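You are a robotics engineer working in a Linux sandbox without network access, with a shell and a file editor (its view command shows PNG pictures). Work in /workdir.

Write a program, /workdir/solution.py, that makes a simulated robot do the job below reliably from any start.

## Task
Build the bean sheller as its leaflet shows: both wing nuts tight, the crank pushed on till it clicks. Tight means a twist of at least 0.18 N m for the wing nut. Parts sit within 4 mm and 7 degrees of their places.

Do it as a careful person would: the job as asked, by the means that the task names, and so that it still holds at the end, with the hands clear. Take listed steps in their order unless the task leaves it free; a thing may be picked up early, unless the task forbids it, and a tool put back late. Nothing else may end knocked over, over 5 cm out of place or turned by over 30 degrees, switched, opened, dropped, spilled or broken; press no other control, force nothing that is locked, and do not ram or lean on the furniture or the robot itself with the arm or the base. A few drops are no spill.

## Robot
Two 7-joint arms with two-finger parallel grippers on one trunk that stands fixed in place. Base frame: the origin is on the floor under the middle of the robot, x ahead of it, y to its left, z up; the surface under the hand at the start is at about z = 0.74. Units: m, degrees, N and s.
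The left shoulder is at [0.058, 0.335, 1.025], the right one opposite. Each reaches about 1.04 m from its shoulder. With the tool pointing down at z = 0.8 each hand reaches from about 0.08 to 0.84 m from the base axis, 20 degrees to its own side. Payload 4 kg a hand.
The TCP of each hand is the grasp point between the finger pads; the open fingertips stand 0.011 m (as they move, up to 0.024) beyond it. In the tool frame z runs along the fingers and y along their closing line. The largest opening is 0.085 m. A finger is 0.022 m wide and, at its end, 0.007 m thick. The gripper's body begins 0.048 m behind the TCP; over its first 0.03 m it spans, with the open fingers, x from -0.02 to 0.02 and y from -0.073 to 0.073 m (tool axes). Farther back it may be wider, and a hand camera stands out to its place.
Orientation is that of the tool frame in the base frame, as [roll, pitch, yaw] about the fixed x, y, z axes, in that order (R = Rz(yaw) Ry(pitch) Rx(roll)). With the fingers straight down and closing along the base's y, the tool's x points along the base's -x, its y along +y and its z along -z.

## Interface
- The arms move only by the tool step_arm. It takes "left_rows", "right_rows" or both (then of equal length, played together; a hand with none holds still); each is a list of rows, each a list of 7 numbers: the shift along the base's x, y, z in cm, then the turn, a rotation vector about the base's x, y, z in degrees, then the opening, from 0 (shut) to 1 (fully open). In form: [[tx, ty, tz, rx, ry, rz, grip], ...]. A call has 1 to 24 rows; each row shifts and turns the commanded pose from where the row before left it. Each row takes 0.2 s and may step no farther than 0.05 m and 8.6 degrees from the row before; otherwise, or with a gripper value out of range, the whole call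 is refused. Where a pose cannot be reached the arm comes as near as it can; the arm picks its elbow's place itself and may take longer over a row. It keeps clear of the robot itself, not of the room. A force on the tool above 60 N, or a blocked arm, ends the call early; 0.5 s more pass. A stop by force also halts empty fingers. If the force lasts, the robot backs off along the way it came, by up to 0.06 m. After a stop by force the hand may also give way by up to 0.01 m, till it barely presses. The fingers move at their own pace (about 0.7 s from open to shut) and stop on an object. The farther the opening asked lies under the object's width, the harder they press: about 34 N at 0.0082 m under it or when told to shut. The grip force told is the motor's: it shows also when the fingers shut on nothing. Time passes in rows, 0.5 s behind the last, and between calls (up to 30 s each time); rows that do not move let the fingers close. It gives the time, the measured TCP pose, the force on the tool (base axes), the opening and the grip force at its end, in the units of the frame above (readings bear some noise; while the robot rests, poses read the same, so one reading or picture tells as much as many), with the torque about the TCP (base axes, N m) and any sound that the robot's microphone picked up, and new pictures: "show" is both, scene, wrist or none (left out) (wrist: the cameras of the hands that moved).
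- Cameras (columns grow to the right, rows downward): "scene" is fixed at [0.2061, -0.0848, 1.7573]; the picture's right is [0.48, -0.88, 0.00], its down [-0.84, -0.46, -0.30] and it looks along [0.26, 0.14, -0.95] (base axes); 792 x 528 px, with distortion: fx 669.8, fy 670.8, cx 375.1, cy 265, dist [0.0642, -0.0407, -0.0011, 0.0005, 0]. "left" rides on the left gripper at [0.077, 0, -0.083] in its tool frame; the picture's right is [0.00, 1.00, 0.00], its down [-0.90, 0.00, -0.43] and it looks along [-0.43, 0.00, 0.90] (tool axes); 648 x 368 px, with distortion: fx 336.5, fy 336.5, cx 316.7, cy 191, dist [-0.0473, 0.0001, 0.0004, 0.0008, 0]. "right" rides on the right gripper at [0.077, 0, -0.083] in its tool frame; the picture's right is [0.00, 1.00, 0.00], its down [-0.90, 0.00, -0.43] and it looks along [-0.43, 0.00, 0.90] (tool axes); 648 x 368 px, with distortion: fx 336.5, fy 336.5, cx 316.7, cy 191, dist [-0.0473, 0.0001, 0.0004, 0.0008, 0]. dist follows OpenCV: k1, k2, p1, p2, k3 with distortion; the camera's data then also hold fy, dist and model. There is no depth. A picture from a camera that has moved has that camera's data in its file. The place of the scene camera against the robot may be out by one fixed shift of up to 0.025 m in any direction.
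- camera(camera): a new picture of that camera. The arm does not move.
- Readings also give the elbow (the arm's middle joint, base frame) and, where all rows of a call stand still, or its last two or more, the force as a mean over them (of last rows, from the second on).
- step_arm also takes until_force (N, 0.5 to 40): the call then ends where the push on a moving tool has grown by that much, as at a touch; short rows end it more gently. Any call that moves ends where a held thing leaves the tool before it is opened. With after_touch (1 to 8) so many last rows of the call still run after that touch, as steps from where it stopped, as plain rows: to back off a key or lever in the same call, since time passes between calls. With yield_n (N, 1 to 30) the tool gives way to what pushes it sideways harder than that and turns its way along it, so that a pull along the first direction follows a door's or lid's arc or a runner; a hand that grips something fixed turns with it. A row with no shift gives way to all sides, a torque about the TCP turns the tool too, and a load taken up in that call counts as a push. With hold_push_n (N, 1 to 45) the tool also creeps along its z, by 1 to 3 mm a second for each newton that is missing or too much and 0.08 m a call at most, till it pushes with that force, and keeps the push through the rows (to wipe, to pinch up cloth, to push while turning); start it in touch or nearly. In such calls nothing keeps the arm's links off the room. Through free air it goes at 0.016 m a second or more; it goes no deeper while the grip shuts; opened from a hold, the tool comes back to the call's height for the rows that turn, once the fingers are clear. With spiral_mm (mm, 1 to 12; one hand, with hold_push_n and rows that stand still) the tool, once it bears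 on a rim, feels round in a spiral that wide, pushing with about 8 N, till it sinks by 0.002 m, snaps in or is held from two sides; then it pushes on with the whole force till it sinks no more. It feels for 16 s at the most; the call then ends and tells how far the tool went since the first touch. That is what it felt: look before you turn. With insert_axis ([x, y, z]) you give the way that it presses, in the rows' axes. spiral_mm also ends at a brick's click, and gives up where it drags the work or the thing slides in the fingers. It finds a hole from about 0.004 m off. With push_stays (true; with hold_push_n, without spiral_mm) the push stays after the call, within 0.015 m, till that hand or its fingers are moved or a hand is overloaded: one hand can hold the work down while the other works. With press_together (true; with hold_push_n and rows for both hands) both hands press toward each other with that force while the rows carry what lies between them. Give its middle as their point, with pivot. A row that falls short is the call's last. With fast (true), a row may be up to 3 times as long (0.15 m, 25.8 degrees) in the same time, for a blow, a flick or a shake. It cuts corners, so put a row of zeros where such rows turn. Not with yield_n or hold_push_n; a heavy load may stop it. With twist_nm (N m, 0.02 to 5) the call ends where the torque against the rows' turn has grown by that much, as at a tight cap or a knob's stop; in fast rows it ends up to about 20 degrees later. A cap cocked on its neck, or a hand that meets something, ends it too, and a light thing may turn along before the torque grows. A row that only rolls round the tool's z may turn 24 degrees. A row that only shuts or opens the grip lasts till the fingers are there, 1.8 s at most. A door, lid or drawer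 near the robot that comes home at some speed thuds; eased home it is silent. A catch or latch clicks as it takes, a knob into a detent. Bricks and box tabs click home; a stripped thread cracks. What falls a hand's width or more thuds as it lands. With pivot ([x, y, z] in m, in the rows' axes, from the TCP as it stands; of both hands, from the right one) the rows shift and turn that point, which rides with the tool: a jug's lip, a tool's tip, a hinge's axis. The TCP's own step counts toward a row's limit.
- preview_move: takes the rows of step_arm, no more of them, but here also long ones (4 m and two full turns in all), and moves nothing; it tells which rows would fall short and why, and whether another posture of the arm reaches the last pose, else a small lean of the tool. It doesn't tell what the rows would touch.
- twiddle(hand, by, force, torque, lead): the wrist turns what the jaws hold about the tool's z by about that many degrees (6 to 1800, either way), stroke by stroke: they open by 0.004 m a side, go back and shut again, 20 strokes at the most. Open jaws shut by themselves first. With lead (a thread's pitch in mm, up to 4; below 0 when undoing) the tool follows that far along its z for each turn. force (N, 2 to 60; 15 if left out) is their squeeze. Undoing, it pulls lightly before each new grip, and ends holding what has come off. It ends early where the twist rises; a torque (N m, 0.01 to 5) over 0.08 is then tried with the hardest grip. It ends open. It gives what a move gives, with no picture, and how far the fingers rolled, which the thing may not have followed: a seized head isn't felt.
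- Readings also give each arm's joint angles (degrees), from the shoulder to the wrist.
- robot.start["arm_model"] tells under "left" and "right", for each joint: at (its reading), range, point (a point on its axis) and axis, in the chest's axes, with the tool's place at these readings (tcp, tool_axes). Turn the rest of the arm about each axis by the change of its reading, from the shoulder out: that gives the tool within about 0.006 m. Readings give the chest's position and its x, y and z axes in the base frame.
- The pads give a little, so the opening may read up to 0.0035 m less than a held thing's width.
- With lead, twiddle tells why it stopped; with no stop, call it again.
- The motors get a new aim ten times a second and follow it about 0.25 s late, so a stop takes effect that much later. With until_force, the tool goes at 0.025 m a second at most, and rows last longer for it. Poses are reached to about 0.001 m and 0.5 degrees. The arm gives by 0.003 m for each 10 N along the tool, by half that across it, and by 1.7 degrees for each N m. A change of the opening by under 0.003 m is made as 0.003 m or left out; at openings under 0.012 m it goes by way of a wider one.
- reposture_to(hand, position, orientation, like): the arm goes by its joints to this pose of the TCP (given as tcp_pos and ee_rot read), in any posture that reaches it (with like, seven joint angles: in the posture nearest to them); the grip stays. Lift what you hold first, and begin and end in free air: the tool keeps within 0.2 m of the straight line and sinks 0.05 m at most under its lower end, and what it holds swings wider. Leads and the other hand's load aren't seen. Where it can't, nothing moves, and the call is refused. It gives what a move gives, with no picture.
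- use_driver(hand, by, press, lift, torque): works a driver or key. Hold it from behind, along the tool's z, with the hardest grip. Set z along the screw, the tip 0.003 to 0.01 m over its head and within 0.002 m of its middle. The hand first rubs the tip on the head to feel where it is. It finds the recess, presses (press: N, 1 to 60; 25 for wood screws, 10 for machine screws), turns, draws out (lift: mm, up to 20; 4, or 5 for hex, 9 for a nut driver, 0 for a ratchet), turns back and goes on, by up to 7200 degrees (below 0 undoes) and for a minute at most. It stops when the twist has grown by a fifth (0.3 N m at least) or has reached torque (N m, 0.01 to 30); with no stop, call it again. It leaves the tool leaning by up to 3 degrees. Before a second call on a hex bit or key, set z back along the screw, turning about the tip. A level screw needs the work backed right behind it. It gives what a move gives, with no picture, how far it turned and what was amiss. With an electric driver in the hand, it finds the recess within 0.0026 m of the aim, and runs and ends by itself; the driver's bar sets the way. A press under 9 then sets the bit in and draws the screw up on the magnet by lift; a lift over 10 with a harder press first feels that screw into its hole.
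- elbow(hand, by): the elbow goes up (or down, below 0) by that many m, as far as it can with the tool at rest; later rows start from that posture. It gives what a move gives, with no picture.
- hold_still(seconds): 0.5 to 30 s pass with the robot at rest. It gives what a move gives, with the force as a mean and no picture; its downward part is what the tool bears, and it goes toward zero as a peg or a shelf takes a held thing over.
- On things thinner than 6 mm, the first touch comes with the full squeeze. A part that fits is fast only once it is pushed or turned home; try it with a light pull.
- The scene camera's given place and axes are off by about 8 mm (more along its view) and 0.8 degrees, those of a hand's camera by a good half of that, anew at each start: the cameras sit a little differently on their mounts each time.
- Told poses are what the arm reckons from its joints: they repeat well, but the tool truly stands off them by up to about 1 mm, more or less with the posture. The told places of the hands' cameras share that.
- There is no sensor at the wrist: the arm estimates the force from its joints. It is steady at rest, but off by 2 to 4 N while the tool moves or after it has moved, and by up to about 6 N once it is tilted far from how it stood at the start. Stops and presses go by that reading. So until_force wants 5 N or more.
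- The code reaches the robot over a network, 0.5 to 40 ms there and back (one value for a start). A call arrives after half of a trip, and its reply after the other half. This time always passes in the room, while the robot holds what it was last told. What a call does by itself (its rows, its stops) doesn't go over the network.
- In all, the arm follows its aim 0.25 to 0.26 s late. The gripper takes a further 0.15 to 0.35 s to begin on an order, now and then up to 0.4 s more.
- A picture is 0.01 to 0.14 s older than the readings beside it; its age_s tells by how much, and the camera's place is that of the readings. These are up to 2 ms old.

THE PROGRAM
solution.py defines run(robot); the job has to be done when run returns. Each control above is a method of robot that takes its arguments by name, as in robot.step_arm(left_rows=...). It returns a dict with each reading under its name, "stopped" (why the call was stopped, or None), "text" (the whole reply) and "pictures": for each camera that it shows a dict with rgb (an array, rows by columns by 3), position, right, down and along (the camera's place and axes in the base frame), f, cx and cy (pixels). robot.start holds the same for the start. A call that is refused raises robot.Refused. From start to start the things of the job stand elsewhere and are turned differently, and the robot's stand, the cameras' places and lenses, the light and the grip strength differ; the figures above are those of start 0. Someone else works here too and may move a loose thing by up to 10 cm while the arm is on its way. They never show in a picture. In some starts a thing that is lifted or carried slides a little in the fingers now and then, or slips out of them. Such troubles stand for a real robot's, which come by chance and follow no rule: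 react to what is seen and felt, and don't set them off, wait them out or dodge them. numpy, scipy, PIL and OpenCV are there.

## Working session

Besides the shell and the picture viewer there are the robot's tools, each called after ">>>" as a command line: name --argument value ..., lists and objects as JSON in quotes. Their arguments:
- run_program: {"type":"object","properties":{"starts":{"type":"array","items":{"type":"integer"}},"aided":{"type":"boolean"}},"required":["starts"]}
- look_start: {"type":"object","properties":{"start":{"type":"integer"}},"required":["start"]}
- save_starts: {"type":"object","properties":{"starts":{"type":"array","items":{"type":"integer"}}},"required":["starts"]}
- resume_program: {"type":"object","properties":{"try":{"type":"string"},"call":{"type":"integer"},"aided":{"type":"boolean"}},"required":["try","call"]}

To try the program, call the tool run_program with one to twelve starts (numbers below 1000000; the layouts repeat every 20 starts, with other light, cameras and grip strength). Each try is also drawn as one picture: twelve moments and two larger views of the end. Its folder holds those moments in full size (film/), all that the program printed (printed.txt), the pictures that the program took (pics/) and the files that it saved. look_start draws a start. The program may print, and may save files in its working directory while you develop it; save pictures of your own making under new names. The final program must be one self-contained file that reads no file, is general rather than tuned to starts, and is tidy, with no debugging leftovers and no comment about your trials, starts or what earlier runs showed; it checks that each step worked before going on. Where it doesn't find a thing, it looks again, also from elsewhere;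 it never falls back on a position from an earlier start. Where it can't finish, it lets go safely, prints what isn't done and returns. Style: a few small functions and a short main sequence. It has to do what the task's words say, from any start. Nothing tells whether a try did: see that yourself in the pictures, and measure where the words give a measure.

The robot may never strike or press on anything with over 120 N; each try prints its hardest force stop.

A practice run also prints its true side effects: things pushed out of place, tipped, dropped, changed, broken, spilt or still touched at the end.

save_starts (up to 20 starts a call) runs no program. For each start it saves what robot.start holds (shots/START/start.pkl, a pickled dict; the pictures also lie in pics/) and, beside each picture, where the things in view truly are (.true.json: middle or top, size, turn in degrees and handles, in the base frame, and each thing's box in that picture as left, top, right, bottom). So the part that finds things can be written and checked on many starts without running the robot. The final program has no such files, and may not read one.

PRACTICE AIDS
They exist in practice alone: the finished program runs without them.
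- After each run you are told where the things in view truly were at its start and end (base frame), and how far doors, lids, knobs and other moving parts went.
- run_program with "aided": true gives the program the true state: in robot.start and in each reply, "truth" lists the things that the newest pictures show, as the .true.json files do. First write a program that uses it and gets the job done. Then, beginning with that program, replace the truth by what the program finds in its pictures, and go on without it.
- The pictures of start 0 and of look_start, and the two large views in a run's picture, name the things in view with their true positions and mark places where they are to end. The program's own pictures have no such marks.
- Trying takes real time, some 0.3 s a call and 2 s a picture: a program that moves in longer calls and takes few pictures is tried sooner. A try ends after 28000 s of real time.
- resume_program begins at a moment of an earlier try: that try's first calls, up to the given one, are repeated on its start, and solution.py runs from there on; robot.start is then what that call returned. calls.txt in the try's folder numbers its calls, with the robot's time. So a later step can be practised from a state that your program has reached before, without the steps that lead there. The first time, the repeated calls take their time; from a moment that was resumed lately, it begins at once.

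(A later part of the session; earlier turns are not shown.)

```bash
cd /workdir/dev; cat src/30_view.py
```

```text
# ---------------------------------------------------------------- pictures and edge fitting

DIRECTIONS = np.array([(np.cos(a), np.sin(a)) for a in np.arange(8) * np.pi / 8], np.float32)


class View:
    """One picture of a hand camera, freed of lens distortion, with the poses of the camera and of the tool."""

    def __init__(self, picture, tool, mount, opening):
        self.tool, self.mount, self.fingers = tool, mount, fingers(round(opening))
        self.K = np.array([[picture["f"], 0, picture["cx"]], [0, picture.get("fy", picture["f"]), picture["cy"]], [0, 0, 1]])
        self.height, self.width = picture["rgb"].shape[:2]
        dist = np.array(picture.get("dist", np.zeros(5)), float)
        maps = cv2.initUndistortRectifyMap(self.K, dist, None, self.K, (self.width, self.height), cv2.CV_32FC1)
        self.rgb = cv2.remap(np.ascontiguousarray(picture["rgb"]), *maps, cv2.INTER_CUBIC, borderMode=cv2.BORDER_REPLICATE)

    @property
    def camera(self):
        return self.tool @ self.mount

    @property
    def blockers(self):
        return [(self.fingers, self.tool)]

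    @cached_property
    def contrast(self):
        """Brightness and two colour differences, on a scale where shade counts about as much as light."""
        r, g, b = cv2.split(np.sqrt(cv2.GaussianBlur(self.rgb.astype(np.float32), (0, 0), 0.6) + 8) * 20)
        colour = cv2.GaussianBlur(cv2.merge([(r - g) * 1.6, ((r + g) / 2 - b) * 1.4]), (0, 0), 0.5)
        return np.dstack([(r + g + b) / 3, colour])

    @cached_property
    def edge_maps(self):
        """For each of the directions, how much more than its surroundings each pixel looks like an edge across it."""
        gx, gy = (cv2.Sobel(self.contrast, cv2.CV_32F, *order, scale=1 / 8) for order in ((1, 0), (0, 1)))
        xx, xy, yy = (np.einsum("ijk,ijk->ij", a, b) for a, b in ((gx, gx), (gx, gy), (gy, gy)))
        total = xx + yy + 1e-6
        strength = total / (total + 3 + 4 * np.median(total))
        maps = [((xx * c * c + 2 * xy * c * s + yy * s * s) / total) ** 4 * strength for c, s in DIRECTIONS]
        return np.array([cv2.GaussianBlur(m, (0, 0), 0.8) - 0.6 * cv2.blur(m, (13, 13)) for m in maps])

    @cached_property
    def soft_edge_maps(self):
        return np.array([cv2.GaussianBlur(layer, (0, 0), 2) for layer in self.edge_maps])

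    @cached_property
    def tints(self):
        """How much each pixel has each tint, from -1 to 1, judged against the bare wood round it."""
        plain = self.outline([(BOARD, pose())]) > self.outline([(BASE, pose()), (EASEL, pose((150, -20, TABLE))), *self.blockers])
        r, g, b = cv2.split(np.log(cv2.GaussianBlur(self.rgb.astype(np.float32), (0, 0), 0.8) + 6))
        colour = cv2.merge([r - g, g - b, (r + g + b) / 3])
        small, plain = colour[2::4, 2::4], plain[2::4, 2::4]
        wood = np.median(small[plain], axis=0) if plain.sum() > 200 else np.float32([0.12, 0.15, 4.8])
        for _ in range(4):
            bare = plain & (np.abs(small - wood)[..., :2].sum(2) < 0.12)
            change = cv2.GaussianBlur(np.dstack([small - wood, np.ones_like(small[..., 0])]) * bare[..., None], (0, 0), 6)
            wood = wood + change[..., :3] / (change[..., 3:] + 0.1)
        red, yellow, light = cv2.split(colour - cv2.resize(wood, (self.width, self.height)))
        grey = np.minimum((-red - yellow - 0.14) / 0.08, (red + 0.38) / 0.08)
        tints = {"red": (red - 0.3) / 0.15, "green": (-red - 0.35) / 0.1, "yellow": (yellow - 0.17) / 0.1, "steel": grey,
                 "white": np.minimum(grey, light / 0.15), "black": np.minimum(grey, (-light - 0.1) / 0.15)}
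        return {name: np.clip(value, -1, 1) for name, value in tints.items()}

    def outline(self, solids):
        """A mask of the pixels that the solids cover."""
        mask = np.zeros((self.height, self.width), np.uint8)
        for shape, T in solids:
            ahead = apply(inv(self.camera) @ T, shape.corners)[:, 2] > 10
            pixels = np.clip(self.project(apply(T, shape.corners)) * 16, -2 ** 18, 2 ** 18).astype(np.int32)
            for corners, front in zip(np.split(pixels, shape.starts), np.split(ahead, shape.starts)):
                if front.any():
                    cv2.fillConvexPoly(mask, cv2.convexHull(corners[front]), 1, shift=4)
        return mask

    def gather(self, maps, layers, points, shifts):
        """The values of the maps' layers at the points: a row for each point and a column for each shift of it."""
        q, moves = apply(inv(self.camera), points).astype(np.float32), (shifts @ self.camera[:3, :3]).astype(np.float32)
        depth = np.maximum(q[:, 2:] + moves[:, 2], 1)
        u, v = ((q[:, k:k + 1] + moves[:, k]) / depth * float(self.K[k, k]) + float(self.K[k, 2]) for k in (0, 1))
        v = np.clip(v, 0, self.height - 1) + np.float32(layers * self.height).reshape(-1, 1)
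        return cv2.remap(maps.reshape(-1, self.width), u, v, cv2.INTER_LINEAR) if len(points) else u

    def project(self, points):
        q = apply(inv(self.camera), points)
        return q[..., :2] / np.maximum(q[..., 2:], 1) * np.diag(self.K)[:2] + self.K[:2, 2]

    def rays(self, pixels):
        flat = (np.asarray(pixels, float) - self.K[:2, 2]) / np.diag(self.K)[:2]
        return unit(np.insert(flat, 2, 1, axis=-1) @ self.camera[:3, :3].T)

    def on_level(self, pixels, z):
        eye, rays = self.camera[:3, 3], self.rays(pixels)
        return eye + rays * ((z - eye[2]) / np.minimum(rays[..., 2:], -1e-3))

    def covers(self, pixels, margin=4):
        return np.all((pixels > margin) & (pixels < (self.width - 1 - margin, self.height - 1 - margin)), axis=-1)

    def edge_points(self, shape, T, others=(), crude=False):
        """The points and tangents of the shape's edges that this view should show."""
        eye = self.camera[:3, 3]
        local_eye, rows = apply(inv(T), eye), shape.lines
        facing = np.einsum("nkj,nj->nk", rows[:, 6:12].reshape(-1, 2, 3), unit(local_eye - rows[:, :3]))
        rows = rows[np.where(rows[:, 12] > 0, facing[:, 0] * facing[:, 1] < 0, facing.max(1) > 0.05)]
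        rows = rows[self.covers(self.project(apply(T, rows[:, :3])))]
        rows = rows[~shape.hides(rows[:, :3], local_eye)]
        points, tangents = apply(T, rows[:, :3]), rows[:, 3:6] @ T[:3, :3].T
        for other, place in [] if crude else [*others, *self.blockers]:
            sight, centre = unit(points - eye), apply(place, other.centre) - eye
            near = np.flatnonzero(np.linalg.norm(np.cross(sight, centre), axis=1) < other.radius)
            hidden = near[other.hides(apply(inv(place), points[near]), apply(inv(place), eye))]
            points, tangents = np.delete(points, hidden, 0), np.delete(tangents, hidden, 0)
        return points, tangents

    def shows(self, shape, T, others):
        """Whether most of the shape would be in plain sight at T."""
        whole = self.covers(self.project(apply(T, shape.corners))).all()
        return whole and len(self.edge_points(shape, T, others)[0]) > 0.7 * len(self.edge_points(shape, T, crude=True)[0])

    def across(self, points, tangents):
        """Pixels, edge normals in the picture, and the gradients of the pixel offset along these by the points."""
        pixels = self.project(points)
        along = unit(self.project(points + 0.1 * tangents) - pixels)
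        normals = np.c_[-along[:, 1], along[:, 0]]
        q = apply(inv(self.camera), points)
        scaled = normals * np.diag(self.K)[:2] / q[:, 2:]
        return pixels, normals, np.c_[scaled, -np.sum(scaled * q[:, :2], 1) / q[:, 2]] @ self.camera[:3, :3].T

    def shift_scores(self, points, tangents, reach):
        """How well these edges lie on the picture's, for each shift in the picture by up to so many pixels."""
        pixels, normals, _ = self.across(points, tangents)
        padded, total = np.pad(self.edge_maps, ((0, 0), (reach, reach), (reach, reach))), np.zeros((2 * reach + 1,) * 2)
        for (x, y), direction in zip(np.round(pixels).astype(int), np.abs(normals @ DIRECTIONS.T).argmax(1)):
            total += padded[direction, y:y + 2 * reach + 1, x:x + 2 * reach + 1]
        return total

    def find_edges(self, pixels, normals, reach):
        """How far along each normal the best edge lies (pixels), and its strength from 0 to 1."""
        steps = np.arange(-reach - 1, reach + 1.01, 0.5)
        grid = (pixels[:, None] + normals[:, None] * steps[:, None]).astype(np.float32)
        side = np.c_[normals[:, 1], -normals[:, 0]][:, None].astype(np.float32)
        profile = sum(cv2.remap(self.contrast, grid + side * s, None, cv2.INTER_LINEAR, borderMode=cv2.BORDER_REPLICATE)
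                      for s in (-1, 0, 1)) / 3
        slope = np.linalg.norm(profile[:, 2:] - profile[:, :-2], axis=2)
        before, here, after = slope[:, :-2], slope[:, 1:-1], slope[:, 2:]
        strength = here ** 2 / (here ** 2 + 6 ** 2) * ((here >= before) & (here >= after))
        i = np.arange(len(pixels)), np.argmax(strength * np.exp(-0.5 * (steps[2:-2] / (0.7 * reach)) ** 2), axis=1)
        bend = np.minimum(before[i] - 2 * here[i] + after[i], -1e-6)
        return steps[2:-2][i[1]] + np.clip(0.25 * (before[i] - after[i]) / bend, -0.25, 0.25), strength[i]


def edge_terms(view, points, tangents, reach):
    """Points, gradients, pixel offsets and robust weights of the edges found near the given ones."""
    if not len(points):
        return points, points, np.zeros(0), np.zeros(0)
    pixels, normals, gradients = view.across(points, tangents)
    offsets, strength = view.find_edges(pixels, normals, reach)
    return points, gradients, offsets, strength / (1 + (offsets / (0.4 * reach)) ** 2) ** 2


def twist_rows(points, gradients, origin):
    return np.c_[gradients, np.cross(points - origin, gradients)]


def spread(mm, degrees):
    """The stiffness of a prior with these standard deviations (one, or one for each axis)."""
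    return 1 / np.r_[np.broadcast_to(mm, 3), np.radians(np.broadcast_to(degrees, 3))] ** 2


def fit(shape, T, views, others=(), reaches=(6, 6, 4, 4, 3, 2, 2, 2), prior=spread(30, 60), pivot=np.zeros(3)):
    """The pose near T at which the shape's edges lie on those in the views, and the share of them that do."""
    anchor = T = T @ pose(pivot)
    for k, reach in enumerate(reaches):
        if k % 2 == 0:
            seen, seen_at = [view.edge_points(shape, T @ pose(-pivot), others) for view in views], T
        moved = T @ inv(seen_at)
        terms = [edge_terms(view, apply(moved, p), t @ moved[:3, :3].T, reach) for view, (p, t) in zip(views, seen)]
        points, gradients, offsets, weights = map(np.concatenate, zip(*terms))
        J = twist_rows(points, gradients, T[:3, 3])
        JW = J.T * weights * 0.5
        T = twisted(T, np.linalg.solve(JW @ J + np.diag(prior), JW @ offsets + prior * offset(T, anchor)))
    return T @ pose(-pivot), weights.sum() / (len(weights) + 10)


def support(shape, T, views, others=(), shifts=None):
    """How clearly the views show the shape's edges at T; or, more loosely, at each shift of T."""
    total, count = 0, 12
    for view in views:
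        points, tangents = view.edge_points(shape, T, others)
        directions = np.abs(view.across(points, tangents)[1] @ DIRECTIONS.T).argmax(1)
        maps, moves = (view.edge_maps, np.zeros((1, 3))) if shifts is None else (view.soft_edge_maps, shifts)
        total, count = total + view.gather(maps, directions, points, moves).sum(0), count + len(points)
    return (total[0] if shifts is None else total) / count


def locate(shape, trials, shifts, views, others, prior, pivot=np.zeros(3), doubt=0.012):
    """The best fit from the trial poses and their shifts, with its support.

    The first trial is the expected pose; each mm from it counts against a fit by doubt.
    """
    scores = np.array([support(shape, T, views, others, shifts) for T in trials]) - doubt / 3 * np.linalg.norm(shifts, axis=1)
    starts = [trials[0], *(shifted(trials[k], shifts[scores[k].argmax()]) for k in np.argsort(-scores.max(1))[:3])]
    fits = [fit(shape, T, views, others, (5, 4, 3, 3, 2, 2), prior, pivot)[0] for T in starts]
    supports = np.array([support(shape, T, views, others) for T in fits])
    best = np.argmax(supports - [doubt * np.linalg.norm(apply(T - trials[0], shape.corners), axis=1).mean() for T in fits])
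    return fits[best], supports[best]


def shift_terms(views, shape, poses, reach):
    """Like edge_terms for each view, but from the one shift in the picture that suits all these views best."""
    edges = [view.edge_points(shape, T) for view, T in zip(views, poses)]
    scores = sum(view.shift_scores(*seen, reach) for view, seen in zip(views, edges))
    shift = np.array(np.unravel_index(scores.argmax(), scores.shape))[::-1] - reach
    across = [view.across(*seen) for view, seen in zip(views, edges)]
    return [(points, gradients, normals @ shift, np.full(len(points), 0.3)) for (points, _), (_, normals, gradients) in zip(edges, across)]


def calibrate(T, views, reaches=(40, 12, 8, 6, 5, 4, 4, 3, 3, 3, 2, 2, 2, 2)):
    """Fits the base, near T, together with the mount of the camera that took the views; corrects that mount in place."""
    mount, anchor, nominal = views[0].mount, T, views[0].mount.copy()
    stiffness = np.r_[spread((30, 30, 5), (0.05, 0.05, 5)), spread(5, 0.6)]
    for reach in reaches:
        if reach > 6:
            base = [shift_terms([view], BASE, [T], reach)[0] for view in views]
            tips = [shift_terms(views, pad, [view.tool for view in views], reach) for pad in OPEN_PADS]
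        else:
            base = [edge_terms(view, *view.edge_points(BASE, T), reach) for view in views]
            tips = [[edge_terms(view, *view.edge_points(pad, view.tool), reach) for view in views] for pad in OPEN_PADS]
        H, g = np.diag(stiffness), stiffness * np.r_[offset(T, anchor), offset(mount, nominal)]
        for terms in [base, *tips]:
            for view, (points, gradients, offsets, weights) in zip(views, terms):
                by_camera = twist_rows(points, gradients, view.camera[:3, 3]) @ np.kron(np.eye(2), view.tool[:3, :3])
                J = np.c_[twist_rows(points, gradients, T[:3, 3]) * (terms is base), -by_camera]
                JW = J.T * weights * (0.2 if terms is base else 0.4 / len(views))
                H, g = H + JW @ J, g + JW @ offsets
        step = np.linalg.solve(H, g)
        T, mount[:] = twisted(T, step[:6]), twisted(mount, step[6:])
    return T, np.concatenate([weights for *_, weights in base]).mean()
```

```bash
cd /workdir/dev; cat src/35_find.py src/40_kin.py
```

```text
# ---------------------------------------------------------------- finding parts

def grid(*spans):
    return np.stack(np.meshgrid(*spans, indexing="ij"), -1).reshape(-1, len(spans))


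def smooth(image, sigma):
    for _ in range(2):
        image = cv2.blur(image, (1 + 2 * round(1.2 * sigma),) * 2)
    return image


def mat_depth(points):
    """How far inside the mat's rim the points lie, along x and along y."""
    return np.minimum(points[..., :2] - (MAT_X[0], MAT_Y[0]), (MAT_X[1], MAT_Y[1]) - points[..., :2])


def upright(up):
    """The least turn that takes this direction to the vertical."""
    return turn(np.cross(up, Z) + 1e-9 * X, np.degrees(np.arccos(np.clip(up[2], -1, 1))))


def resting(kind, R, point, level):
    """The pose with the middle of the tinted pieces over the point and the lowest corner on the level."""
    return pose(np.r_[(point - R @ kind.patch.centre)[:2], level - (kind.shape.corners @ R[2]).min()], R)


def resting_poses(kind, point):
    """Each way that the part may lie near the point: flat (with its levels) or leaning on the mat's rim."""
    depth, reach = mat_depth(point), min(kind.shape.radius, 30)
    levels = [TABLE] * int(depth.min() < reach) + sorted({MAT, MAT + kind.perch}) * int(depth.min() > -reach)
    levels += [0] * int(BASE.distance(np.r_[point[:2], -1][None])[0] < 0)
    rim = np.eye(3)[depth.argmin()] * np.sign(point[depth.argmin()])
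    leans = [turn(np.cross(Z, rim), np.degrees(np.arctan(9 / kind.shape.radius)))] * int(abs(depth.min()) < 0.8 * kind.shape.radius)
    for up in kind.rests:
        period = kind.period(up)
        for yaw in np.linspace(0, period, round(period / np.clip(280 / kind.shape.radius, 5, 15)), endpoint=False):
            R = turn(Z, yaw) @ upright(up)
            yield resting(kind, R, point, 0), levels, False
            yield from ((resting(kind, lean @ R, point, 0), [TABLE + 1], True) for lean in leans)


@cache
def attitudes(kind):
    """Rotations spread evenly over all the ways that the part could be turned."""
    heights, angles, ups = np.linspace(-0.99, 0.99, 120), np.arange(120) * np.pi * (1 + 5 ** 0.5), []
    for up in np.c_[np.sqrt(1 - heights ** 2)[:, None] * np.c_[np.cos(angles), np.sin(angles)], heights]:
        if all(A[:3, :3] @ up @ other < 0.975 for other in ups for A in kind.alike):
            ups.append(up)
    return [turn(Z, yaw) @ upright(up) for up in ups for yaw in range(0, 360, 15)]


Sighting = namedtuple("Sighting", "score T agreement")
NOTHING = Sighting(0, None, 0)


def likeliest(sightings):
    return max(sightings, key=lambda sighting: sighting.score, default=NOTHING)


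SEEN, PLAINLY_SEEN, BEYOND_DOUBT = 0.125, 0.2, 0.27
WOBBLES = [cv2.Rodrigues(np.radians(by))[0] for by in grid(range(-16, 17, 8), range(-16, 17, 8), (-8, 0, 8))]
NEARBY = grid(range(-12, 13, 3), range(-12, 13, 3), range(-8, 25, 4))
FLAT, LEANING, ANYHOW = spread((10, 10, 0.5), (0.7, 0.7, 20)), spread((10, 10, 3), (8, 8, 20)), spread(10, 15)


class Search:
    """Looks for one kind of part in some views, leaving out what known things cover."""

    def __init__(self, kind, views, known):
        self.kind, self.views, self.known, self.maps = kind, views, known, {}
        self.free = [1 - cv2.dilate(view.outline(known + view.blockers), np.ones((3, 3), np.uint8)) for view in views]
        for free in self.free:
            free[[0, -1]] = 0
        self.tint = [view.tints[kind.tint] * free for view, free in zip(views, self.free)]

    def edges(self, k, sigma):
        if (k, sigma) not in self.maps:
            layers = np.array([smooth(layer, sigma) for layer in self.views[k].edge_maps])
            self.maps[k, sigma] = (layers * (1 + sigma / 2) - 0.08) * self.free[k]
        return self.maps[k, sigma]

    def seeds(self, middle, reach):
        """Points within reach of the middle that have the part's tint in all views, the likeliest first."""
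        kind, size = self.kind, np.prod(self.kind.patch.high - self.kind.patch.low) ** (1 / 3)
        heights = {round(apply(resting(kind, upright(up), X, level), kind.patch.centre)[2] / 10) * 10
                   for up in kind.rests for level in (TABLE, MAT + kind.perch)}
        cells = grid(*(np.arange(-r, r + 1, 5.0) + m for m, r in zip(middle, reach)), sorted(heights))
        votes, seen = np.zeros(len(cells)), np.full(len(cells), 0.7)
        for view, tint, free in zip(self.views, self.tint, self.free):
            pixels = view.project(cells)
            inside = view.covers(pixels)
            x, y = pixels[inside].astype(int).T
            blur = 0.25 * size * view.K[0, 0] / (view.camera[2, 3] + 40)
            free = np.float32(free * view.outline([(BOARD, pose())]))
            tinted = np.maximum(tint, 0)
            core, halo, weight, edgy = (smooth(image, blur * k)[y, x]
                                        for image, k in ((tinted * free, 1), (tinted, 3), (free, 1), (view.edge_maps.max(0), 2)))
            votes[inside] += np.sqrt(np.maximum(core - 0.8 * halo, 0) * np.clip(edgy / 0.1, 0, 1))
            seen[inside] += weight * 0.8 + 0.2
        votes /= seen
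        while votes.max() > 0.2:
            seed = peak = cells[votes.argmax()]
            for _ in range(3):
                near = np.linalg.norm(cells - seed, axis=1) < kind.patch.radius
                seed = np.average(cells[near], axis=0, weights=votes[near] ** 4)
            votes[np.linalg.norm((cells - peak)[:, :2], axis=1) < 0.7 * size + 8] = 0
            yield seed

    def best_views(self, point, count=4):
        """The indices of the views that show the point most freely and closely."""
        near = point + grid((-1, 0, 1), (-1, 0, 1), (0,)) * 0.6 * self.kind.patch.radius
        worth = [view.gather(np.float32(free), np.zeros(9), near, np.zeros((1, 3))).mean() ** 2 / np.linalg.norm(view.camera[:3, 3] - point)
                 for view, free in zip(self.views, self.free)]
        return [k for k in np.argsort(worth)[::-1][:count] if worth[k] > 0.15 * max(worth)]

    def evidence(self, T, chosen, shifts=np.zeros((1, 3)), most=400, blur=0):
        """For each shift of T, the sums of the edges' and the tint's evidence; and the most that either could be."""
        sums, full, centre = np.zeros((2, len(shifts))), np.full(2, 1e-6), apply(T, self.kind.patch.centre)
        for k in chosen:
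            view = self.views[k]
            scale = view.K[0, 0] / np.linalg.norm(view.camera[:3, 3] - centre)
            points, tangents = view.edge_points(self.kind.shape, T, crude=True)
            step = 1 + len(points) // most
            directions = np.abs(view.across(points[::step], tangents[::step])[1] @ DIRECTIONS.T).argmax(1)
            sums[0] += view.gather(self.edges(k, round(blur * 336 / (view.camera[2, 3] + 40))), directions, points[::step], shifts).sum(0) * step * self.kind.shape.spacing * scale
            stride = max(2, round(scale * self.kind.patch.radius / (0.4 * np.sqrt(most))))
            inside = view.on_level(np.argwhere(view.outline([(self.kind.patch, T)])[::stride, ::stride])[:, ::-1] * stride, centre[2])
            sums[1] += view.gather(self.tint[k], np.zeros(len(inside)), inside, shifts).sum(0) * stride ** 2 / scale / 16
            full += len(points) * self.kind.shape.spacing * scale, len(inside) * stride ** 2 / scale / 16
        return sums, full

    def settle(self, T, chosen, prior, reaches=(6, 4, 3, 3, 2, 2)):
        """The part as fitted from T on, with its score and how well the edges, and a little the tint, agree with it."""
        T = fit(self.kind.shape, T, [self.views[k] for k in chosen], self.known, reaches, prior)[0]
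        sums, full = self.evidence(T, chosen)
        return Sighting(sums.sum() * (1 if prior is FLAT else 0.95), T, sums[:, 0] / full @ (1, 0.05))

    def place(self, seed, reach=None):
        """The likeliest sighting of the part at rest near the seed."""
        kind, chosen = self.kind, self.best_views(seed)
        span = np.arange(-1, 1.01, 1 / 7) * (reach or np.clip(0.5 * kind.shape.radius, 10, 24))
        trials = []
        for T, levels, leaning in resting_poses(kind, seed):
            shifts = grid(levels, span, span)[:, ::-1]
            scores = self.evidence(T, chosen[:3], shifts, 120, 0.3 * (span[1] - span[0]))[0].sum(0)
            trials += [(row.max(), shifted(T, moves[row.argmax()]), leaning)
                       for row, moves in zip(np.split(scores, len(levels)), np.split(shifts, len(levels)))]
        best = likeliest(self.settle(T, chosen, LEANING if leaning else FLAT) for _, T, leaning in sorted(trials, key=lambda trial: -trial[0])[:8])
        return likeliest([best, self.settle(best.T, chosen, ANYHOW)])

    def sift(self, poses, shifts, chosen, blur):
        """The likeliest sighting that comes of these poses and their shifts."""
        scores = np.array([self.evidence(T, chosen[:3], shifts, 120, blur)[0].sum(0) for T in poses])
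        return likeliest(self.settle(shifted(poses[k], shifts[scores[k].argmax()]), chosen, ANYHOW, (4 + 2 * blur, 6, 4, 3, 3, 2, 2))
                         for k in np.argsort(-scores.max(1))[:14])

    def place_anyhow(self, seed):
        """Like place, for a part that has fallen on other things; nothing unless it is plain to see."""
        kind, chosen = self.kind, self.best_views(seed)
        span = np.arange(-1, 1.01, 1 / 4) * np.clip(0.35 * kind.shape.radius, 10, 24)
        best = self.sift([resting(kind, R, seed, 0) for R in attitudes(kind)], grid(span, span, (TABLE, MAT, -2, 10)), chosen, span[-1] / 8)
        centre, ends = apply(best.T, kind.shape.centre), half_turns((X, kind.shape.centre))
        wobbles = [pose(centre, R) @ pose(-centre) @ best.T @ end for R in WOBBLES for end in ends]
        best = likeliest([best, self.sift(wobbles, NEARBY, chosen, 1.5)])
        whole = any(self.views[k].shows(kind.shape, best.T, []) for k in chosen)
        return best if whole and best.agreement > PLAINLY_SEEN else NOTHING

    def confirm(self, T):
        """The sighting of the part at T, unless it clearly lies otherwise there."""
        best, centre = self.settle(T, range(len(self.views)), FLAT), apply(T, self.kind.patch.centre)
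        if self.best_views(centre):
            for rival, margin in ((self.place(centre, 8), 0.04), (self.place_anyhow(centre), 0.1)):
                best = rival if rival.score > best.score + margin * abs(best.score) else best
        return best

    def find(self, anyhow):
        """Like place, or if need be and allowed like place_anyhow, for anywhere on the table."""
        best, seeds = NOTHING, list(itertools.islice(self.seeds((30, 0), (280, 540)), 14))
        for method, count, enough in [(self.place, 14, PLAINLY_SEEN), (self.place_anyhow, 4 * anyhow, BEYOND_DOUBT)]:
            for seed in seeds[:count]:
                if best.agreement < enough and (sighting := method(seed)).agreement > SEEN:
                    best = likeliest([best, sighting])
        return best


def find_leaflet(views):
    """The leaflet's pose and the share of its edges that the views bear out."""
    search, fits = Search(LEAFLET, views, [(BASE, pose())]), []
    trials = [pose((170, 20, TABLE), turn(Z, yaw)) for yaw in range(-14, 15, 2)]
    shifts = grid(np.arange(-120, 121, 4), np.arange(-51, 52, 3), [0])[:, (1, 0, 2)]
    scores = np.array([search.evidence(T, range(len(views)), shifts, 150, 1.5)[0].T @ (1, 0.2) for T in trials])
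    for _ in range(8):
        k, i = np.unravel_index(scores.argmax(), scores.shape)
        fits.append(fit(SHEET, shifted(trials[k], shifts[i]), views, prior=spread((10, 10, 0.3), (0.1, 1, 5))))
        scores[:, np.abs(shifts[:, 1] - shifts[i, 1]) < 9] = -np.inf
    return max(fits, key=lambda result: result[1])


# ---------------------------------------------------------------- arm kinematics

SWINGS = np.arange(-84, 85, 6)


def spin(axis, angles):
    """Rotation matrices about the axis 1 (y) or 2 (z) for an array of angles in radians."""
    i, j = (2, 0) if axis == 1 else (0, 1)
    R = np.zeros(np.shape(angles) + (3, 3))
    R[..., axis, axis], R[..., i, i], R[..., j, j] = 1, np.cos(angles), np.cos(angles)
    R[..., j, i], R[..., i, j] = np.sin(angles), -np.sin(angles)
    return R


class Chain:
    """An arm with a ball shoulder, an elbow and a ball wrist, taken from the robot's own description.

    frame is the pose of the robot's base on the bench, as this arm reckons it.
    """

    def __init__(self, model, chest):
        T, points, axes = pose(np.array(chest) * 1000), [], []
        for angle, point, axis in zip(model["at"], np.array(model["point"]) * 1000, model["axis"]):
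            points.append(apply(T, point))
            axes.append(T[:3, :3] @ axis)
            T = T @ pose(point - turn(axis, -angle) @ point, turn(axis, -angle))
        self.points, self.axes = np.array(points), np.round(axes)
        self.home = T @ pose(np.array(model["tcp"]) * 1000, Rotation.from_matrix(np.array(model["tool_axes"]).T).as_matrix())
        self.limits, self.signs = np.array(model["range"]), self.axes.sum(1)
        self.shoulder = np.r_[points[0][:2], points[1][2]]
        self.upper, self.fore, self.hand = np.diff([points[1][2], points[3][2], points[5][2], self.home[2, 3]])
        self.frame = pose(-np.array(FIRST_GUESS))

    def forward(self, joints):
        """The tool's pose, and a point on each joint's axis with that axis."""
        T, points, axes = self.frame, [], []
        for angle, point, axis in zip(joints, self.points, self.axes):
            points.append(apply(T, point))
            axes.append(T[:3, :3] @ axis)
            R = turn(axis, angle)
            T = T @ pose(point - R @ point, R)
        return T @ self.home, np.array(points), np.array(axes)

    def follow(self, joints, target, steps=4):
        """The joint angles at the target, reached with the least joint motion."""
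        for k in range(steps + 2):
            T, points, axes = self.forward(joints)
            J = np.r_[np.cross(axes, T[:3, 3] - points).T / 1000, axes.T]
            twist = offset(T, target) * np.repeat([0.001, 1], 3) / max(1, steps - k)
            joints = joints + np.degrees(J.T @ np.linalg.solve(J @ J.T + 1e-5 * np.eye(6), twist))
        return joints

    def postures(self, T):
        """Rough joint angles that bring the tool to T, four for each elbow swing, and the elbow's places; None out of reach."""
        T = inv(self.frame) @ T
        span = T[:3, 3] - self.hand * T[:3, 2] - self.shoulder
        length = np.linalg.norm(span)
        along = (length ** 2 + self.upper ** 2 - self.fore ** 2) / (2 * length)
        if abs(along) >= self.upper:
            return None
        side = unit(np.cross(Z, span))
        swing = np.radians(SWINGS)[:, None]
        upper = unit(span) * along + np.sqrt(self.upper ** 2 - along ** 2) * (np.cos(swing) * np.cross(unit(span), side) + np.sin(swing) * side)

        def aim(v):
            return np.arctan2(v[:, 1], v[:, 0]), np.arccos(np.clip(unit(v)[:, 2], -1, 1))

        a1, a2 = aim(upper)
        R = spin(2, a1) @ spin(1, a2)
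        a3, a4 = aim(np.einsum("nji,nj->ni", R, span - upper))
        R = (R @ spin(2, a3) @ spin(1, a4)).transpose(0, 2, 1) @ T[:3, :3] @ self.home[:3, :3].T
        a5, a6 = aim(R[:, :, 2])
        q = np.degrees([a1, a2, a3, a4, a5, a6, np.arctan2(R[:, 2, 1], -R[:, 2, 0])]).T
        q = np.r_[q, q * (1, -1, 1, 1, 1, 1, 1) + (180, 0, 180, 0, 0, 0, 0)]
        q = np.r_[q, q * (1, 1, 1, 1, 1, -1, 1) + (0, 0, 0, 0, 180, 0, 180)]
        return (q * self.signs + 180) % 360 - 180, apply(self.frame, self.shoulder + upper)

    def slack(self, joints):
        """How far the joint nearest to an end of its range is from it."""
        return np.minimum(joints - self.limits[:, 0], self.limits[:, 1] - joints).min(-1)
```

```bash
cd /workdir/dev; cat src/50_arm.py src/60_bench.py
```

```text
# ---------------------------------------------------------------- moving an arm

class Snag(Exception):
    """A step did not work."""


def hand_at(T, opening):
    return [(fingers(round(opening)), T), (HAND, T)]


DETOURS = [(-130, y, 290) for y in (0, 250, -250)] + [(0, y, 330) for y in (0, 250, -250)]
LINK_RADII = np.repeat([65, 50], [10, 2])


def links(shoulder, elbows, wrist, tool):
    """Points along the upper arm, the forearm and the wrist, for each elbow place."""
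    t = np.linspace(0, 1, 6)[1:, None, None]
    return np.concatenate([shoulder + t * (elbows - shoulder), elbows + t * (wrist - elbows),
                           wrist + t[:2] * (tool - wrist) + 0 * elbows])


class Arm:
    """One arm with its hand and camera. While it has a load, hold is that part's pose in the tool's frame."""

    def __init__(self, bench, name):
        self.bench, self.robot, self.name = bench, bench.robot, name
        self.side = 1 if name == "left" else -1
        self.chain = Chain(bench.robot.start["arm_model"][name], bench.robot.start["chest position"])
        self.mount, self.opening, self.load, self.hold = CAMERA.copy(), WIDEST, None, None
        self.snags, self.clicked = [], False

    def read(self, what):
        return np.array(self.bench.reading[f"{self.name}_{what}"])

    @property
    def tool(self):
        return self.chain.frame @ pose(self.read("tcp_pos") * 1000, Rotation.from_euler("xyz", self.read("ee_rot"), degrees=True).as_matrix())

    @property
    def joints(self):
        return self.read("joint angles")

    @property
    def width(self):
        return float(self.read("gripper_width")) * 1000

    @property
    def force(self):
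        return self.chain.frame[:3, :3] @ self.read("ft_force")

    @property
    def twist(self):
        """The torque against a turn about the tool's axis, in N m."""
        return -self.tool[:3, 2] @ self.chain.frame[:3, :3] @ self.read("wrist_torque")

    @property
    def carried(self):
        return self.tool @ self.hold

    @property
    def pinching(self):
        return self.width > self.opening + 1.7

    @property
    def other(self):
        return next(arm for arm in self.bench.arms if arm is not self)

    @property
    def home(self):
        return self.chain.frame @ pose((330, self.side * 370, 1080), turn(Z, -self.side * 20) @ DOWN)

    def body(self, T):
        """The hand, with what it holds, at the tool pose T."""
        return hand_at(T, self.width) + ([(self.load.kind.shape, T @ self.hold)] if self.load else [])

    def look(self):
        return View(self.robot.camera(camera=self.name)["pictures"][self.name], self.tool, self.mount, self.width)

    def play(self, twists, **options):
        """Plays a row for each twist; tells why it was stopped, if it was."""
        to_base = self.chain.frame[:3, :3].T
        rows = [np.r_[to_base @ twist[:3] / 10, np.degrees(to_base @ twist[3:]), self.opening / WIDEST].tolist() for twist in twists]
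        for first in range(0, len(rows), 24):
            reading = self.bench.reading = self.robot.step_arm(**{f"{self.name}_rows": rows[first:first + 24]}, **options)
            self.clicked |= bool(re.search("heard.*(snap|click)", reading["text"]))
            if self.load and not self.pinching:
                raise Snag(f"the {self.load.kind.name} has left the fingers")
            if reading["stopped"] and (self.load or "left the tool" not in reading["stopped"]):
                return reading["stopped"]
        return None

    def step(self, target, mm=40, degrees=8, **options):
        """Goes straight to the target by at most so much a row; tells why it was stopped, if it was."""
        distance, angle = apart(self.tool, target)
        count = int(np.ceil(max(distance / mm, angle / degrees, 1)))
        return self.play([offset(self.tool, target) / count] * count + [np.zeros(6)], **options)

    def shove(self, by):
        """Shifts the tool's aim, however far the arm has given under a load."""
        self.play([np.r_[by, 0, 0, 0], np.zeros(6)])

    def roll(self, degrees, rate, sink=0, **options):
        """Turns the tool about its own axis by at most rate degrees a row; tells why it was stopped, if it was."""
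        count, axis = int(np.ceil(abs(degrees) / rate)), self.tool[:3, 2]
        return self.play([np.r_[axis * sink, axis * np.radians(degrees)] / count] * count + [np.zeros(6)], **options)

    def carry(self, goal, mm, **options):
        return self.step(goal @ inv(self.hold), mm, **options)

    def move(self, target, mm=30, **options):
        for _ in range(3):
            if stopped := self.step(target, mm, **options):
                raise Snag(stopped)
            if apart(self.tool, target)[0] < 4:
                return
        raise Snag(f"the {self.name} hand fell short")

    def relax(self):
        """Gives way to whatever presses on the tool."""
        last = np.inf
        while 7 < (push := np.linalg.norm(self.force)) < last - 1:
            self.shove(self.force * min(0.25, 5 / push))
            last = push

    def settle(self, target):
        """Takes up what the joints' play has left of the way to the target."""
        for _ in range(4):
            if np.any(np.array(apart(self.tool, target)) > (0.2, 0.15)):
                self.move(target)

    def grip(self, opening):
        self.opening = float(np.clip(opening, 0, WIDEST))
        self.play([np.zeros(6)])

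    def reposture(self, joints, splits=3):
        T = inv(self.chain.frame) @ self.chain.forward(joints)[0]
        try:
            self.bench.reading = self.robot.reposture_to(hand=self.name, position=(T[:3, 3] / 1000).tolist(), like=joints.tolist(),
                                                         orientation=Rotation.from_matrix(T[:3, :3]).as_euler("xyz", degrees=True).tolist())
        except self.robot.Refused as refusal:
            if not splits:
                raise Snag(str(refusal)) from None
            self.reposture((self.joints + joints) / 2, splits - 1)
            return self.reposture(joints, splits - 1)
        if self.bench.reading["stopped"]:
            raise Snag(self.bench.reading["stopped"])

    def link_room(self, elbows, T):
        """The gap between the arm's links and large things or the other arm at its home, for each elbow place."""
        points = links(apply(self.chain.frame, self.chain.shoulder), elbows, backed(T, self.chain.hand)[:3, 3], T[:3, 3])
        home = self.other.home
        gaps = [np.linalg.norm(points[:, :, None] - home[:3, 3] - np.outer(range(0, 401, 80), Z), axis=3).min(2) - 70]
        gaps += [shape.distance(apply(inv(place), points.reshape(-1, 3))).reshape(points.shape[:2]) for shape, place in self.bench.tall()]
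        return np.min(gaps - LINK_RADII[:, None], axis=(0, 1))

    def reach(self, poses):
        """The cost of the best posture that serves for all these poses, and its joint angles at the first of them."""
        across = -self.side * apply(inv(self.chain.frame), poses[0][:3, 3])[1]
        cost, first = np.tile((SWINGS / 50) ** 2, 4) + max(0, across - 80) / 50, None
        for T in poses:
            if (fan := self.chain.postures(T)) is None:
                return np.inf, None
            q, room = fan[0], np.tile(self.link_room(fan[1], T), 4)
            first = q if first is None else first
            margins = np.c_[(self.chain.slack(q) - 5) / 20, (q[:, 3] - 16) / 25, (np.abs(q[:, 5]) - 8) / 20, room / 40]
            cost = cost + (4 * np.maximum(0, 1 - margins) ** 2).sum(1) / len(poses)
            cost[(margins.min(1) < 0) | (np.abs(q - first).max(1) > 120)] = np.inf
        cost = cost + np.abs(first - self.joints) @ (1, 1, 1, 1, 2, 2, 0.5) / 400
        return cost.min(), first[np.argmin(cost)] if np.isfinite(cost.min()) else None

    def wariness(self, T):
        """The cost of trying again a tool pose at which this arm has met a snag."""
        return 4 * sum(np.all(np.array(apart(T, snag)) < (25, 25)) for snag in self.snags)

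    def clear_swing(self, start, end, solids, gap=13):
        """Whether the hand and the links stay clear while the joints turn evenly from start to end."""
        for joints in np.linspace(start, end, 3 + int(np.abs(end - start).max() / 3))[1:-1]:
            T, points, _ = self.chain.forward(joints)
            if clearance(self.body(T), solids, gap) < gap or self.link_room(points[3:4], T)[0] < -10:
                return False
        return True

    def raised(self, start, joints, solids, way):
        """Poses that way from the start and well clear of the solids, with their distances and joint angles; drawn in where out of reach."""
        for height in (0, 25, 50, 80, 115, 155, 200, 250):
            T = shifted(start, way * height)
            span = backed(T, self.chain.hand)[:3, 3] - apply(self.chain.frame, self.chain.shoulder)
            excess = np.linalg.norm(span[:2]) - np.sqrt((0.987 * (self.chain.upper + self.chain.fore)) ** 2 - span[2] ** 2)
            T = shifted(T, -unit(span * (1, 1, 0)) * np.clip(excess, 0, height))
            joints, gap = self.chain.follow(joints, T), clearance(self.body(T), solids, 14)
            if self.chain.slack(joints) < 2 or apart(self.chain.forward(joints)[0], T)[0] > 1 or (height and gap < -1.5):
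                return
            if gap >= 14:
                yield height, T, joints

    def exits(self, T, joints, solids):
        """The raised poses straight above T and, at more cost, those back along leaning fingers."""
        back = self.raised(T, joints, solids, -T[:3, 2]) if T[2, 2] > -0.95 else ()
        return [*self.raised(T, joints, solids, Z), *((height + 100, *rest) for height, *rest in back if height)]

    def route(self, target, joints, beside=()):
        """The lowest clear way to the target: a pose to rise to, then joint angles to swing through; above all loose parts if it can be."""
        solids = [*self.bench.solids(), *beside]
        ways = sorted(itertools.product(self.exits(self.tool, self.joints, solids), self.exits(target, joints, solids)),
                      key=lambda way: way[0][0] + way[1][0] + max(way[0][0], way[1][0]))
        for obstacles, ((_, up, first), (*_, last)) in itertools.product((self.bench.halos() + solids, solids), ways):
            if self.clear_swing(first, last, obstacles):
                return up, [last]
        for ((_, up, first), (*_, last)), point in itertools.product(ways[::-5], DETOURS):
            via = self.chain.follow((first + last) / 2, pose(point, self.chain.forward((first + last) / 2)[0][:3, :3]))
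            if self.chain.slack(via) > 2 and self.clear_swing(first, via, solids) and self.clear_swing(via, last, solids):
                return up, [via, last]
        return None

    def travel(self, target, joints=None, alone=True):
        """Goes to the target by a clear way; the other arm makes room first, if this one is to work alone."""
        joints = self.reach([target])[1] if joints is None else joints
        if joints is None or not (way := self.route(target, joints, () if alone else self.other.body(self.other.tool))):
            raise Snag(f"no clear way for the {self.name} hand")
        if alone:
            self.other.park()
        if apart(self.tool, way[0])[0] > 1:
            self.move(way[0])
        for joints in way[1]:
            self.reposture(joints)
        if apart(self.tool, target)[0] > 3:
            self.move(target)

    def look_at(self, point, distance, yaw=0, lean=0):
        """A view of the point from about that distance and side, or as near to that as the arm can get."""
        changes = itertools.product((0, 40, -40, 90), (0, 20, -20, 45, -45), (0, -12, 12, -25))
        for further, swung, leant in sorted(changes, key=lambda c: abs(c[0]) / 2 + abs(c[1]) + 1.5 * abs(c[2])):
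            R = turn(Z, yaw + swung) @ turn(Y, lean + leant) @ DOWN
            T = pose(point - R @ (CAMERA[:3, 3] + (distance + further) * unit(np.array([-0.33, 0, 0.94]))), R)
            cost, joints = self.reach([T])
            if cost < 7 and clearance(self.body(T), self.bench.solids(), 15) >= 15 and self.route(T, joints):
                self.travel(T, joints)
                return self.look()
        raise Snag(f"the {self.name} hand cannot get a view")

    def park(self):
        if apart(self.tool, self.home)[0] > 8:
            self.travel(self.home, alone=False)


# ---------------------------------------------------------------- keeping track of the bench

BASE_VIEWS = [((10, 10, 40), 290, -20, 20), ((10, 10, 40), 290, -75, -12), ((10, 10, 40), 290, 35, -12)]
SIDE_VIEWS = [((-110, 290, 0), 330, 0, 15), ((110, 300, 0), 330, 0, 5), ((-150, 60, 0), 330, -30, 10),
              ((0, 300, 0), 330, 50, -5), ((110, 280, 0), 300, -40, -5)]
SLEWS, SKIDS = [pose(R=turn(Z, a)) for a in (0, -2, 2, -4, 4)], grid(range(-20, 21, 2), range(-20, 21, 2), [0])


class Part:
    """A part and its pose; whether it has been seen from close by, or moved out of the way; the seat that it is in, if any."""

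    def __init__(self, kind, T):
        self.kind, self.T, self.studied, self.moved, self.seat = kind, T, False, False, None

    @property
    def centre(self):
        return apply(self.T, self.kind.shape.centre)


def levelled(kind, T):
    """T, with a round part rolled about its axis till its X axis is level, or square to the mat if it stands upright."""
    if kind.round_about is None:
        return T
    axis = T[:3, :3] @ kind.round_about
    level = unit(np.cross(axis, Z if abs(axis[2]) < 0.97 else Y))
    return pose(T[:3, 3], np.c_[level, np.cross(level, axis), axis] @ [X, np.cross(X, kind.round_about), kind.round_about])


class Bench:
    """What is known of the things on the table."""

    def __init__(self, robot):
        self.robot, self.reading = robot, robot.start
        self.arms = [Arm(self, "left"), Arm(self, "right")]
        self.leaflet, self.parts = pose((135, 20, TABLE)), []

    def loose(self, kind=None):
        held = [arm.load for arm in self.arms]
        return [part for part in self.parts if not part.seat and part not in held and kind in (None, part.kind)]

    def missing(self):
        return list((Counter(KIT) - Counter(part.kind for part in self.parts)).elements())

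    def large(self):
        return [(ROOM, pose()), (BOARD, pose()), (EASEL, self.leaflet)]

    def tall(self):
        """What the arms' links have to keep off."""
        return [*self.large(), (SHELLER, pose()), *((part.kind.shape, part.T) for part in self.loose() if part.centre[2] > 0 and not part.kind.perch)]

    def things(self, but=None):
        skip = [but, *(arm.load for arm in self.arms)]
        return [(part.kind.shape, part.T) for part in self.parts if part not in skip]

    def fixtures(self, but=None):
        """The base and the parts in their seats."""
        return [(BASE, pose()), *((part.kind.shape, part.T) for part in self.parts if part.seat and part is not but)]

    def solids(self, but=None):
        return [(BASE, pose()), *self.things(but), *self.large(), (STANDS, pose())]

    def halos(self):
        """The room that loose parts may take up if someone has moved them."""
        tops = [(part.centre[:2], apply(part.T, part.kind.shape.corners)[:, 2].max()) for part in self.loose()]
        return [(HALO, pose((*at, top))) for at, top in tops] + [(UNSEEN, pose())] * bool(self.missing())

    def views(self, arm, spots):
        """The views of these spots on the arm's side that it can get."""
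        views = []
        for (x, y, z), distance, yaw, lean in spots:
            with suppress(Snag):
                views.append(arm.look_at(np.array([x, y * arm.side, z]), distance, yaw * arm.side, lean))
        return views

    def find_base(self):
        """Moves both arms' idea of the bench roughly onto the largest green patch."""
        for spot in ((0, 0, 0), (-60, 120, 0), (-60, -120, 0)):
            view = self.arms[0].look_at(np.array(spot), 400, 0, 10)
            r, g, b = cv2.split(view.rgb.astype(float))
            green = cv2.morphologyEx(np.uint8((g > 1.25 * r) & (g > b)), cv2.MORPH_OPEN, np.ones((3, 3)))
            count, labels, stats, _ = cv2.connectedComponentsWithStats(green)
            if count > 1:
                points = view.on_level(np.argwhere(labels == 1 + stats[1:, 4].argmax())[:, ::-1], 0)
                low, high = np.percentile(points, (1, 99), axis=0)
                if np.all(high[:2] - low[:2] > 130):
                    for arm in self.arms:
                        arm.chain.frame = shifted(arm.chain.frame, (BASE.centre - (low + high) / 2) * (1, 1, 0))
                    return
        raise Snag("the sheller's base is not in sight")

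    def align(self, arm):
        """Ties the arm and its camera exactly to the base; gives the views that it took."""
        for spots in (BASE_VIEWS, [(point, distance - 40, yaw + 15, lean) for point, distance, yaw, lean in BASE_VIEWS]):
            arm.mount[:] = CAMERA
            if len(views := self.views(arm, spots)) > 1:
                T, share = calibrate(pose(), views)
                note("align", arm.name, T[:3, 3], share)  # dev
                if share > 0.3:
                    arm.chain.frame = inv(T) @ arm.chain.frame
                    for view in views:
                        view.tool = inv(T) @ view.tool
                    return views
        raise Snag(f"the {arm.name} camera cannot make out the base")

    def survey(self):
        """Finds the base, the leaflet and the parts."""
        for arm in self.arms:
            arm.grip(WIDEST)
        self.find_base()
        views = [view for arm in self.arms for view in self.align(arm) + self.views(arm, SIDE_VIEWS)]
        leaflet, share = find_leaflet(views)
        note("leaflet", leaflet[:3, 3], share)  # dev
        self.leaflet = leaflet if share > 0.3 else self.leaflet
        self.search(views, False)

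    def search(self, views, anyhow):
        """Looks for the missing parts in the views: on bare wood first, then also on the base and the leaflet's foot."""
        for masked in ([(SHEET, self.leaflet), (BASE, pose())], [(PRINT, self.leaflet)]):
            for kind in self.missing():
                sightings = [Search(look, views, masked + self.things()).find(anyhow) for look in LOOKS[kind]]
                if (best := max(sightings, key=lambda sighting: sighting.agreement)).agreement > SEEN:
                    self.parts.append(Part(kind, levelled(kind, best.T)))
                    note("found", kind.name, show(self.parts[-1].T), best.agreement, wrong(self.parts[-1], best.T))  # dev

    def check(self, part, T, views):
        """The sighting of the part close to T."""
        search = Search(part.kind, views, self.things(part))
        chosen = search.best_views(apply(T, part.kind.patch.centre))
        return search.settle(T, chosen, FLAT) if chosen else NOTHING

    def study(self, part):
        """Makes sure, from close by, how the part lies; tells whether it is still there."""
        (x, y, z), size = part.centre, part.kind.shape.radius
        spots = [((x, abs(y), z), 150 + 1.5 * size, yaw, -10) for yaw in (-50, 40)]
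        if views := self.views(self.arms[int(y < 0)], spots):
            best = max((Search(look, views, self.things(part)).confirm(part.T) for look in LOOKS[part.kind]), key=lambda s: s.agreement)
            note("studied", part.kind.name, best.score, best.agreement, best.T is not None and show(best.T @ inv(part.T))[3:], wrong(part, best.T))  # dev
            if best.agreement < SEEN:
                return False
            part.T = levelled(part.kind, best.T)
        part.studied = True
        return True

    def candidates(self, kind):
        """The loose parts of this kind, seen from close by; only one that has come to lie on the base, if there is such."""
        for _ in range(4):
            gone = [part for part in self.loose(kind) if not part.studied and not self.study(part)]
            if not gone and (parts := self.loose(kind)):
                return [part for part in parts if BASE.distance(np.r_[part.centre[:2], -1][None])[0] < 0] or parts
            self.parts = [part for part in self.parts if part not in gone]
            self.look_around(gone[0].centre if gone else np.zeros(3))
        raise Snag(f"the {kind.name} cannot be found")

    def review(self, views):
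        """Forgets the loose parts that the views no longer show in their places, and looks for all that are missing."""
        for part in self.loose():
            showing = [view for view in views if view.shows(part.kind.shape, part.T, self.things(part))]
            if showing and self.check(part, part.T, showing).agreement < SEEN:
                note("gone", part.kind.name)  # dev
                self.parts.remove(part)
        self.search(views, True)

    def follow_base(self, views):
        """Keeps the bench's frame on the base, in case that has been pushed."""
        T, seen = locate(BASE, SLEWS, SKIDS, views, self.things(), spread((10, 10, 0.3), (0.05, 0.05, 3)), doubt=0.003)
        note("base", show(T), seen)  # dev
        if seen > 0.2 and np.linalg.norm(apply(T, BASE.corners) - BASE.corners, axis=1).max() > 2.5:
            self.leaflet = inv(T) @ self.leaflet
            for arm in self.arms:
                arm.chain.frame = inv(T) @ arm.chain.frame

    def look_around(self, point):
        """Brings the base and the loose parts near the point up to date, and all others if some are still missing then."""
        near = self.arms[int(point[1] < 0)]
        for arm in self.arms:
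            arm.grip(WIDEST)
        if views := self.views(near, BASE_VIEWS[:2]):
            self.follow_base(views)
        x, y = np.clip(point[0], -170, 150), abs(point[1])
        rounds = [[(near, [((x, y, 0), 300, yaw, lean) for yaw, lean in ((0, 10), (-50, -5), (50, -5))])],
                  [(arm, BASE_VIEWS + SIDE_VIEWS) for arm in (near, near.other)]]
        for looks in rounds:
            self.review([view for arm, spots in looks for view in self.views(arm, spots)])
            if not self.missing():
                return
```

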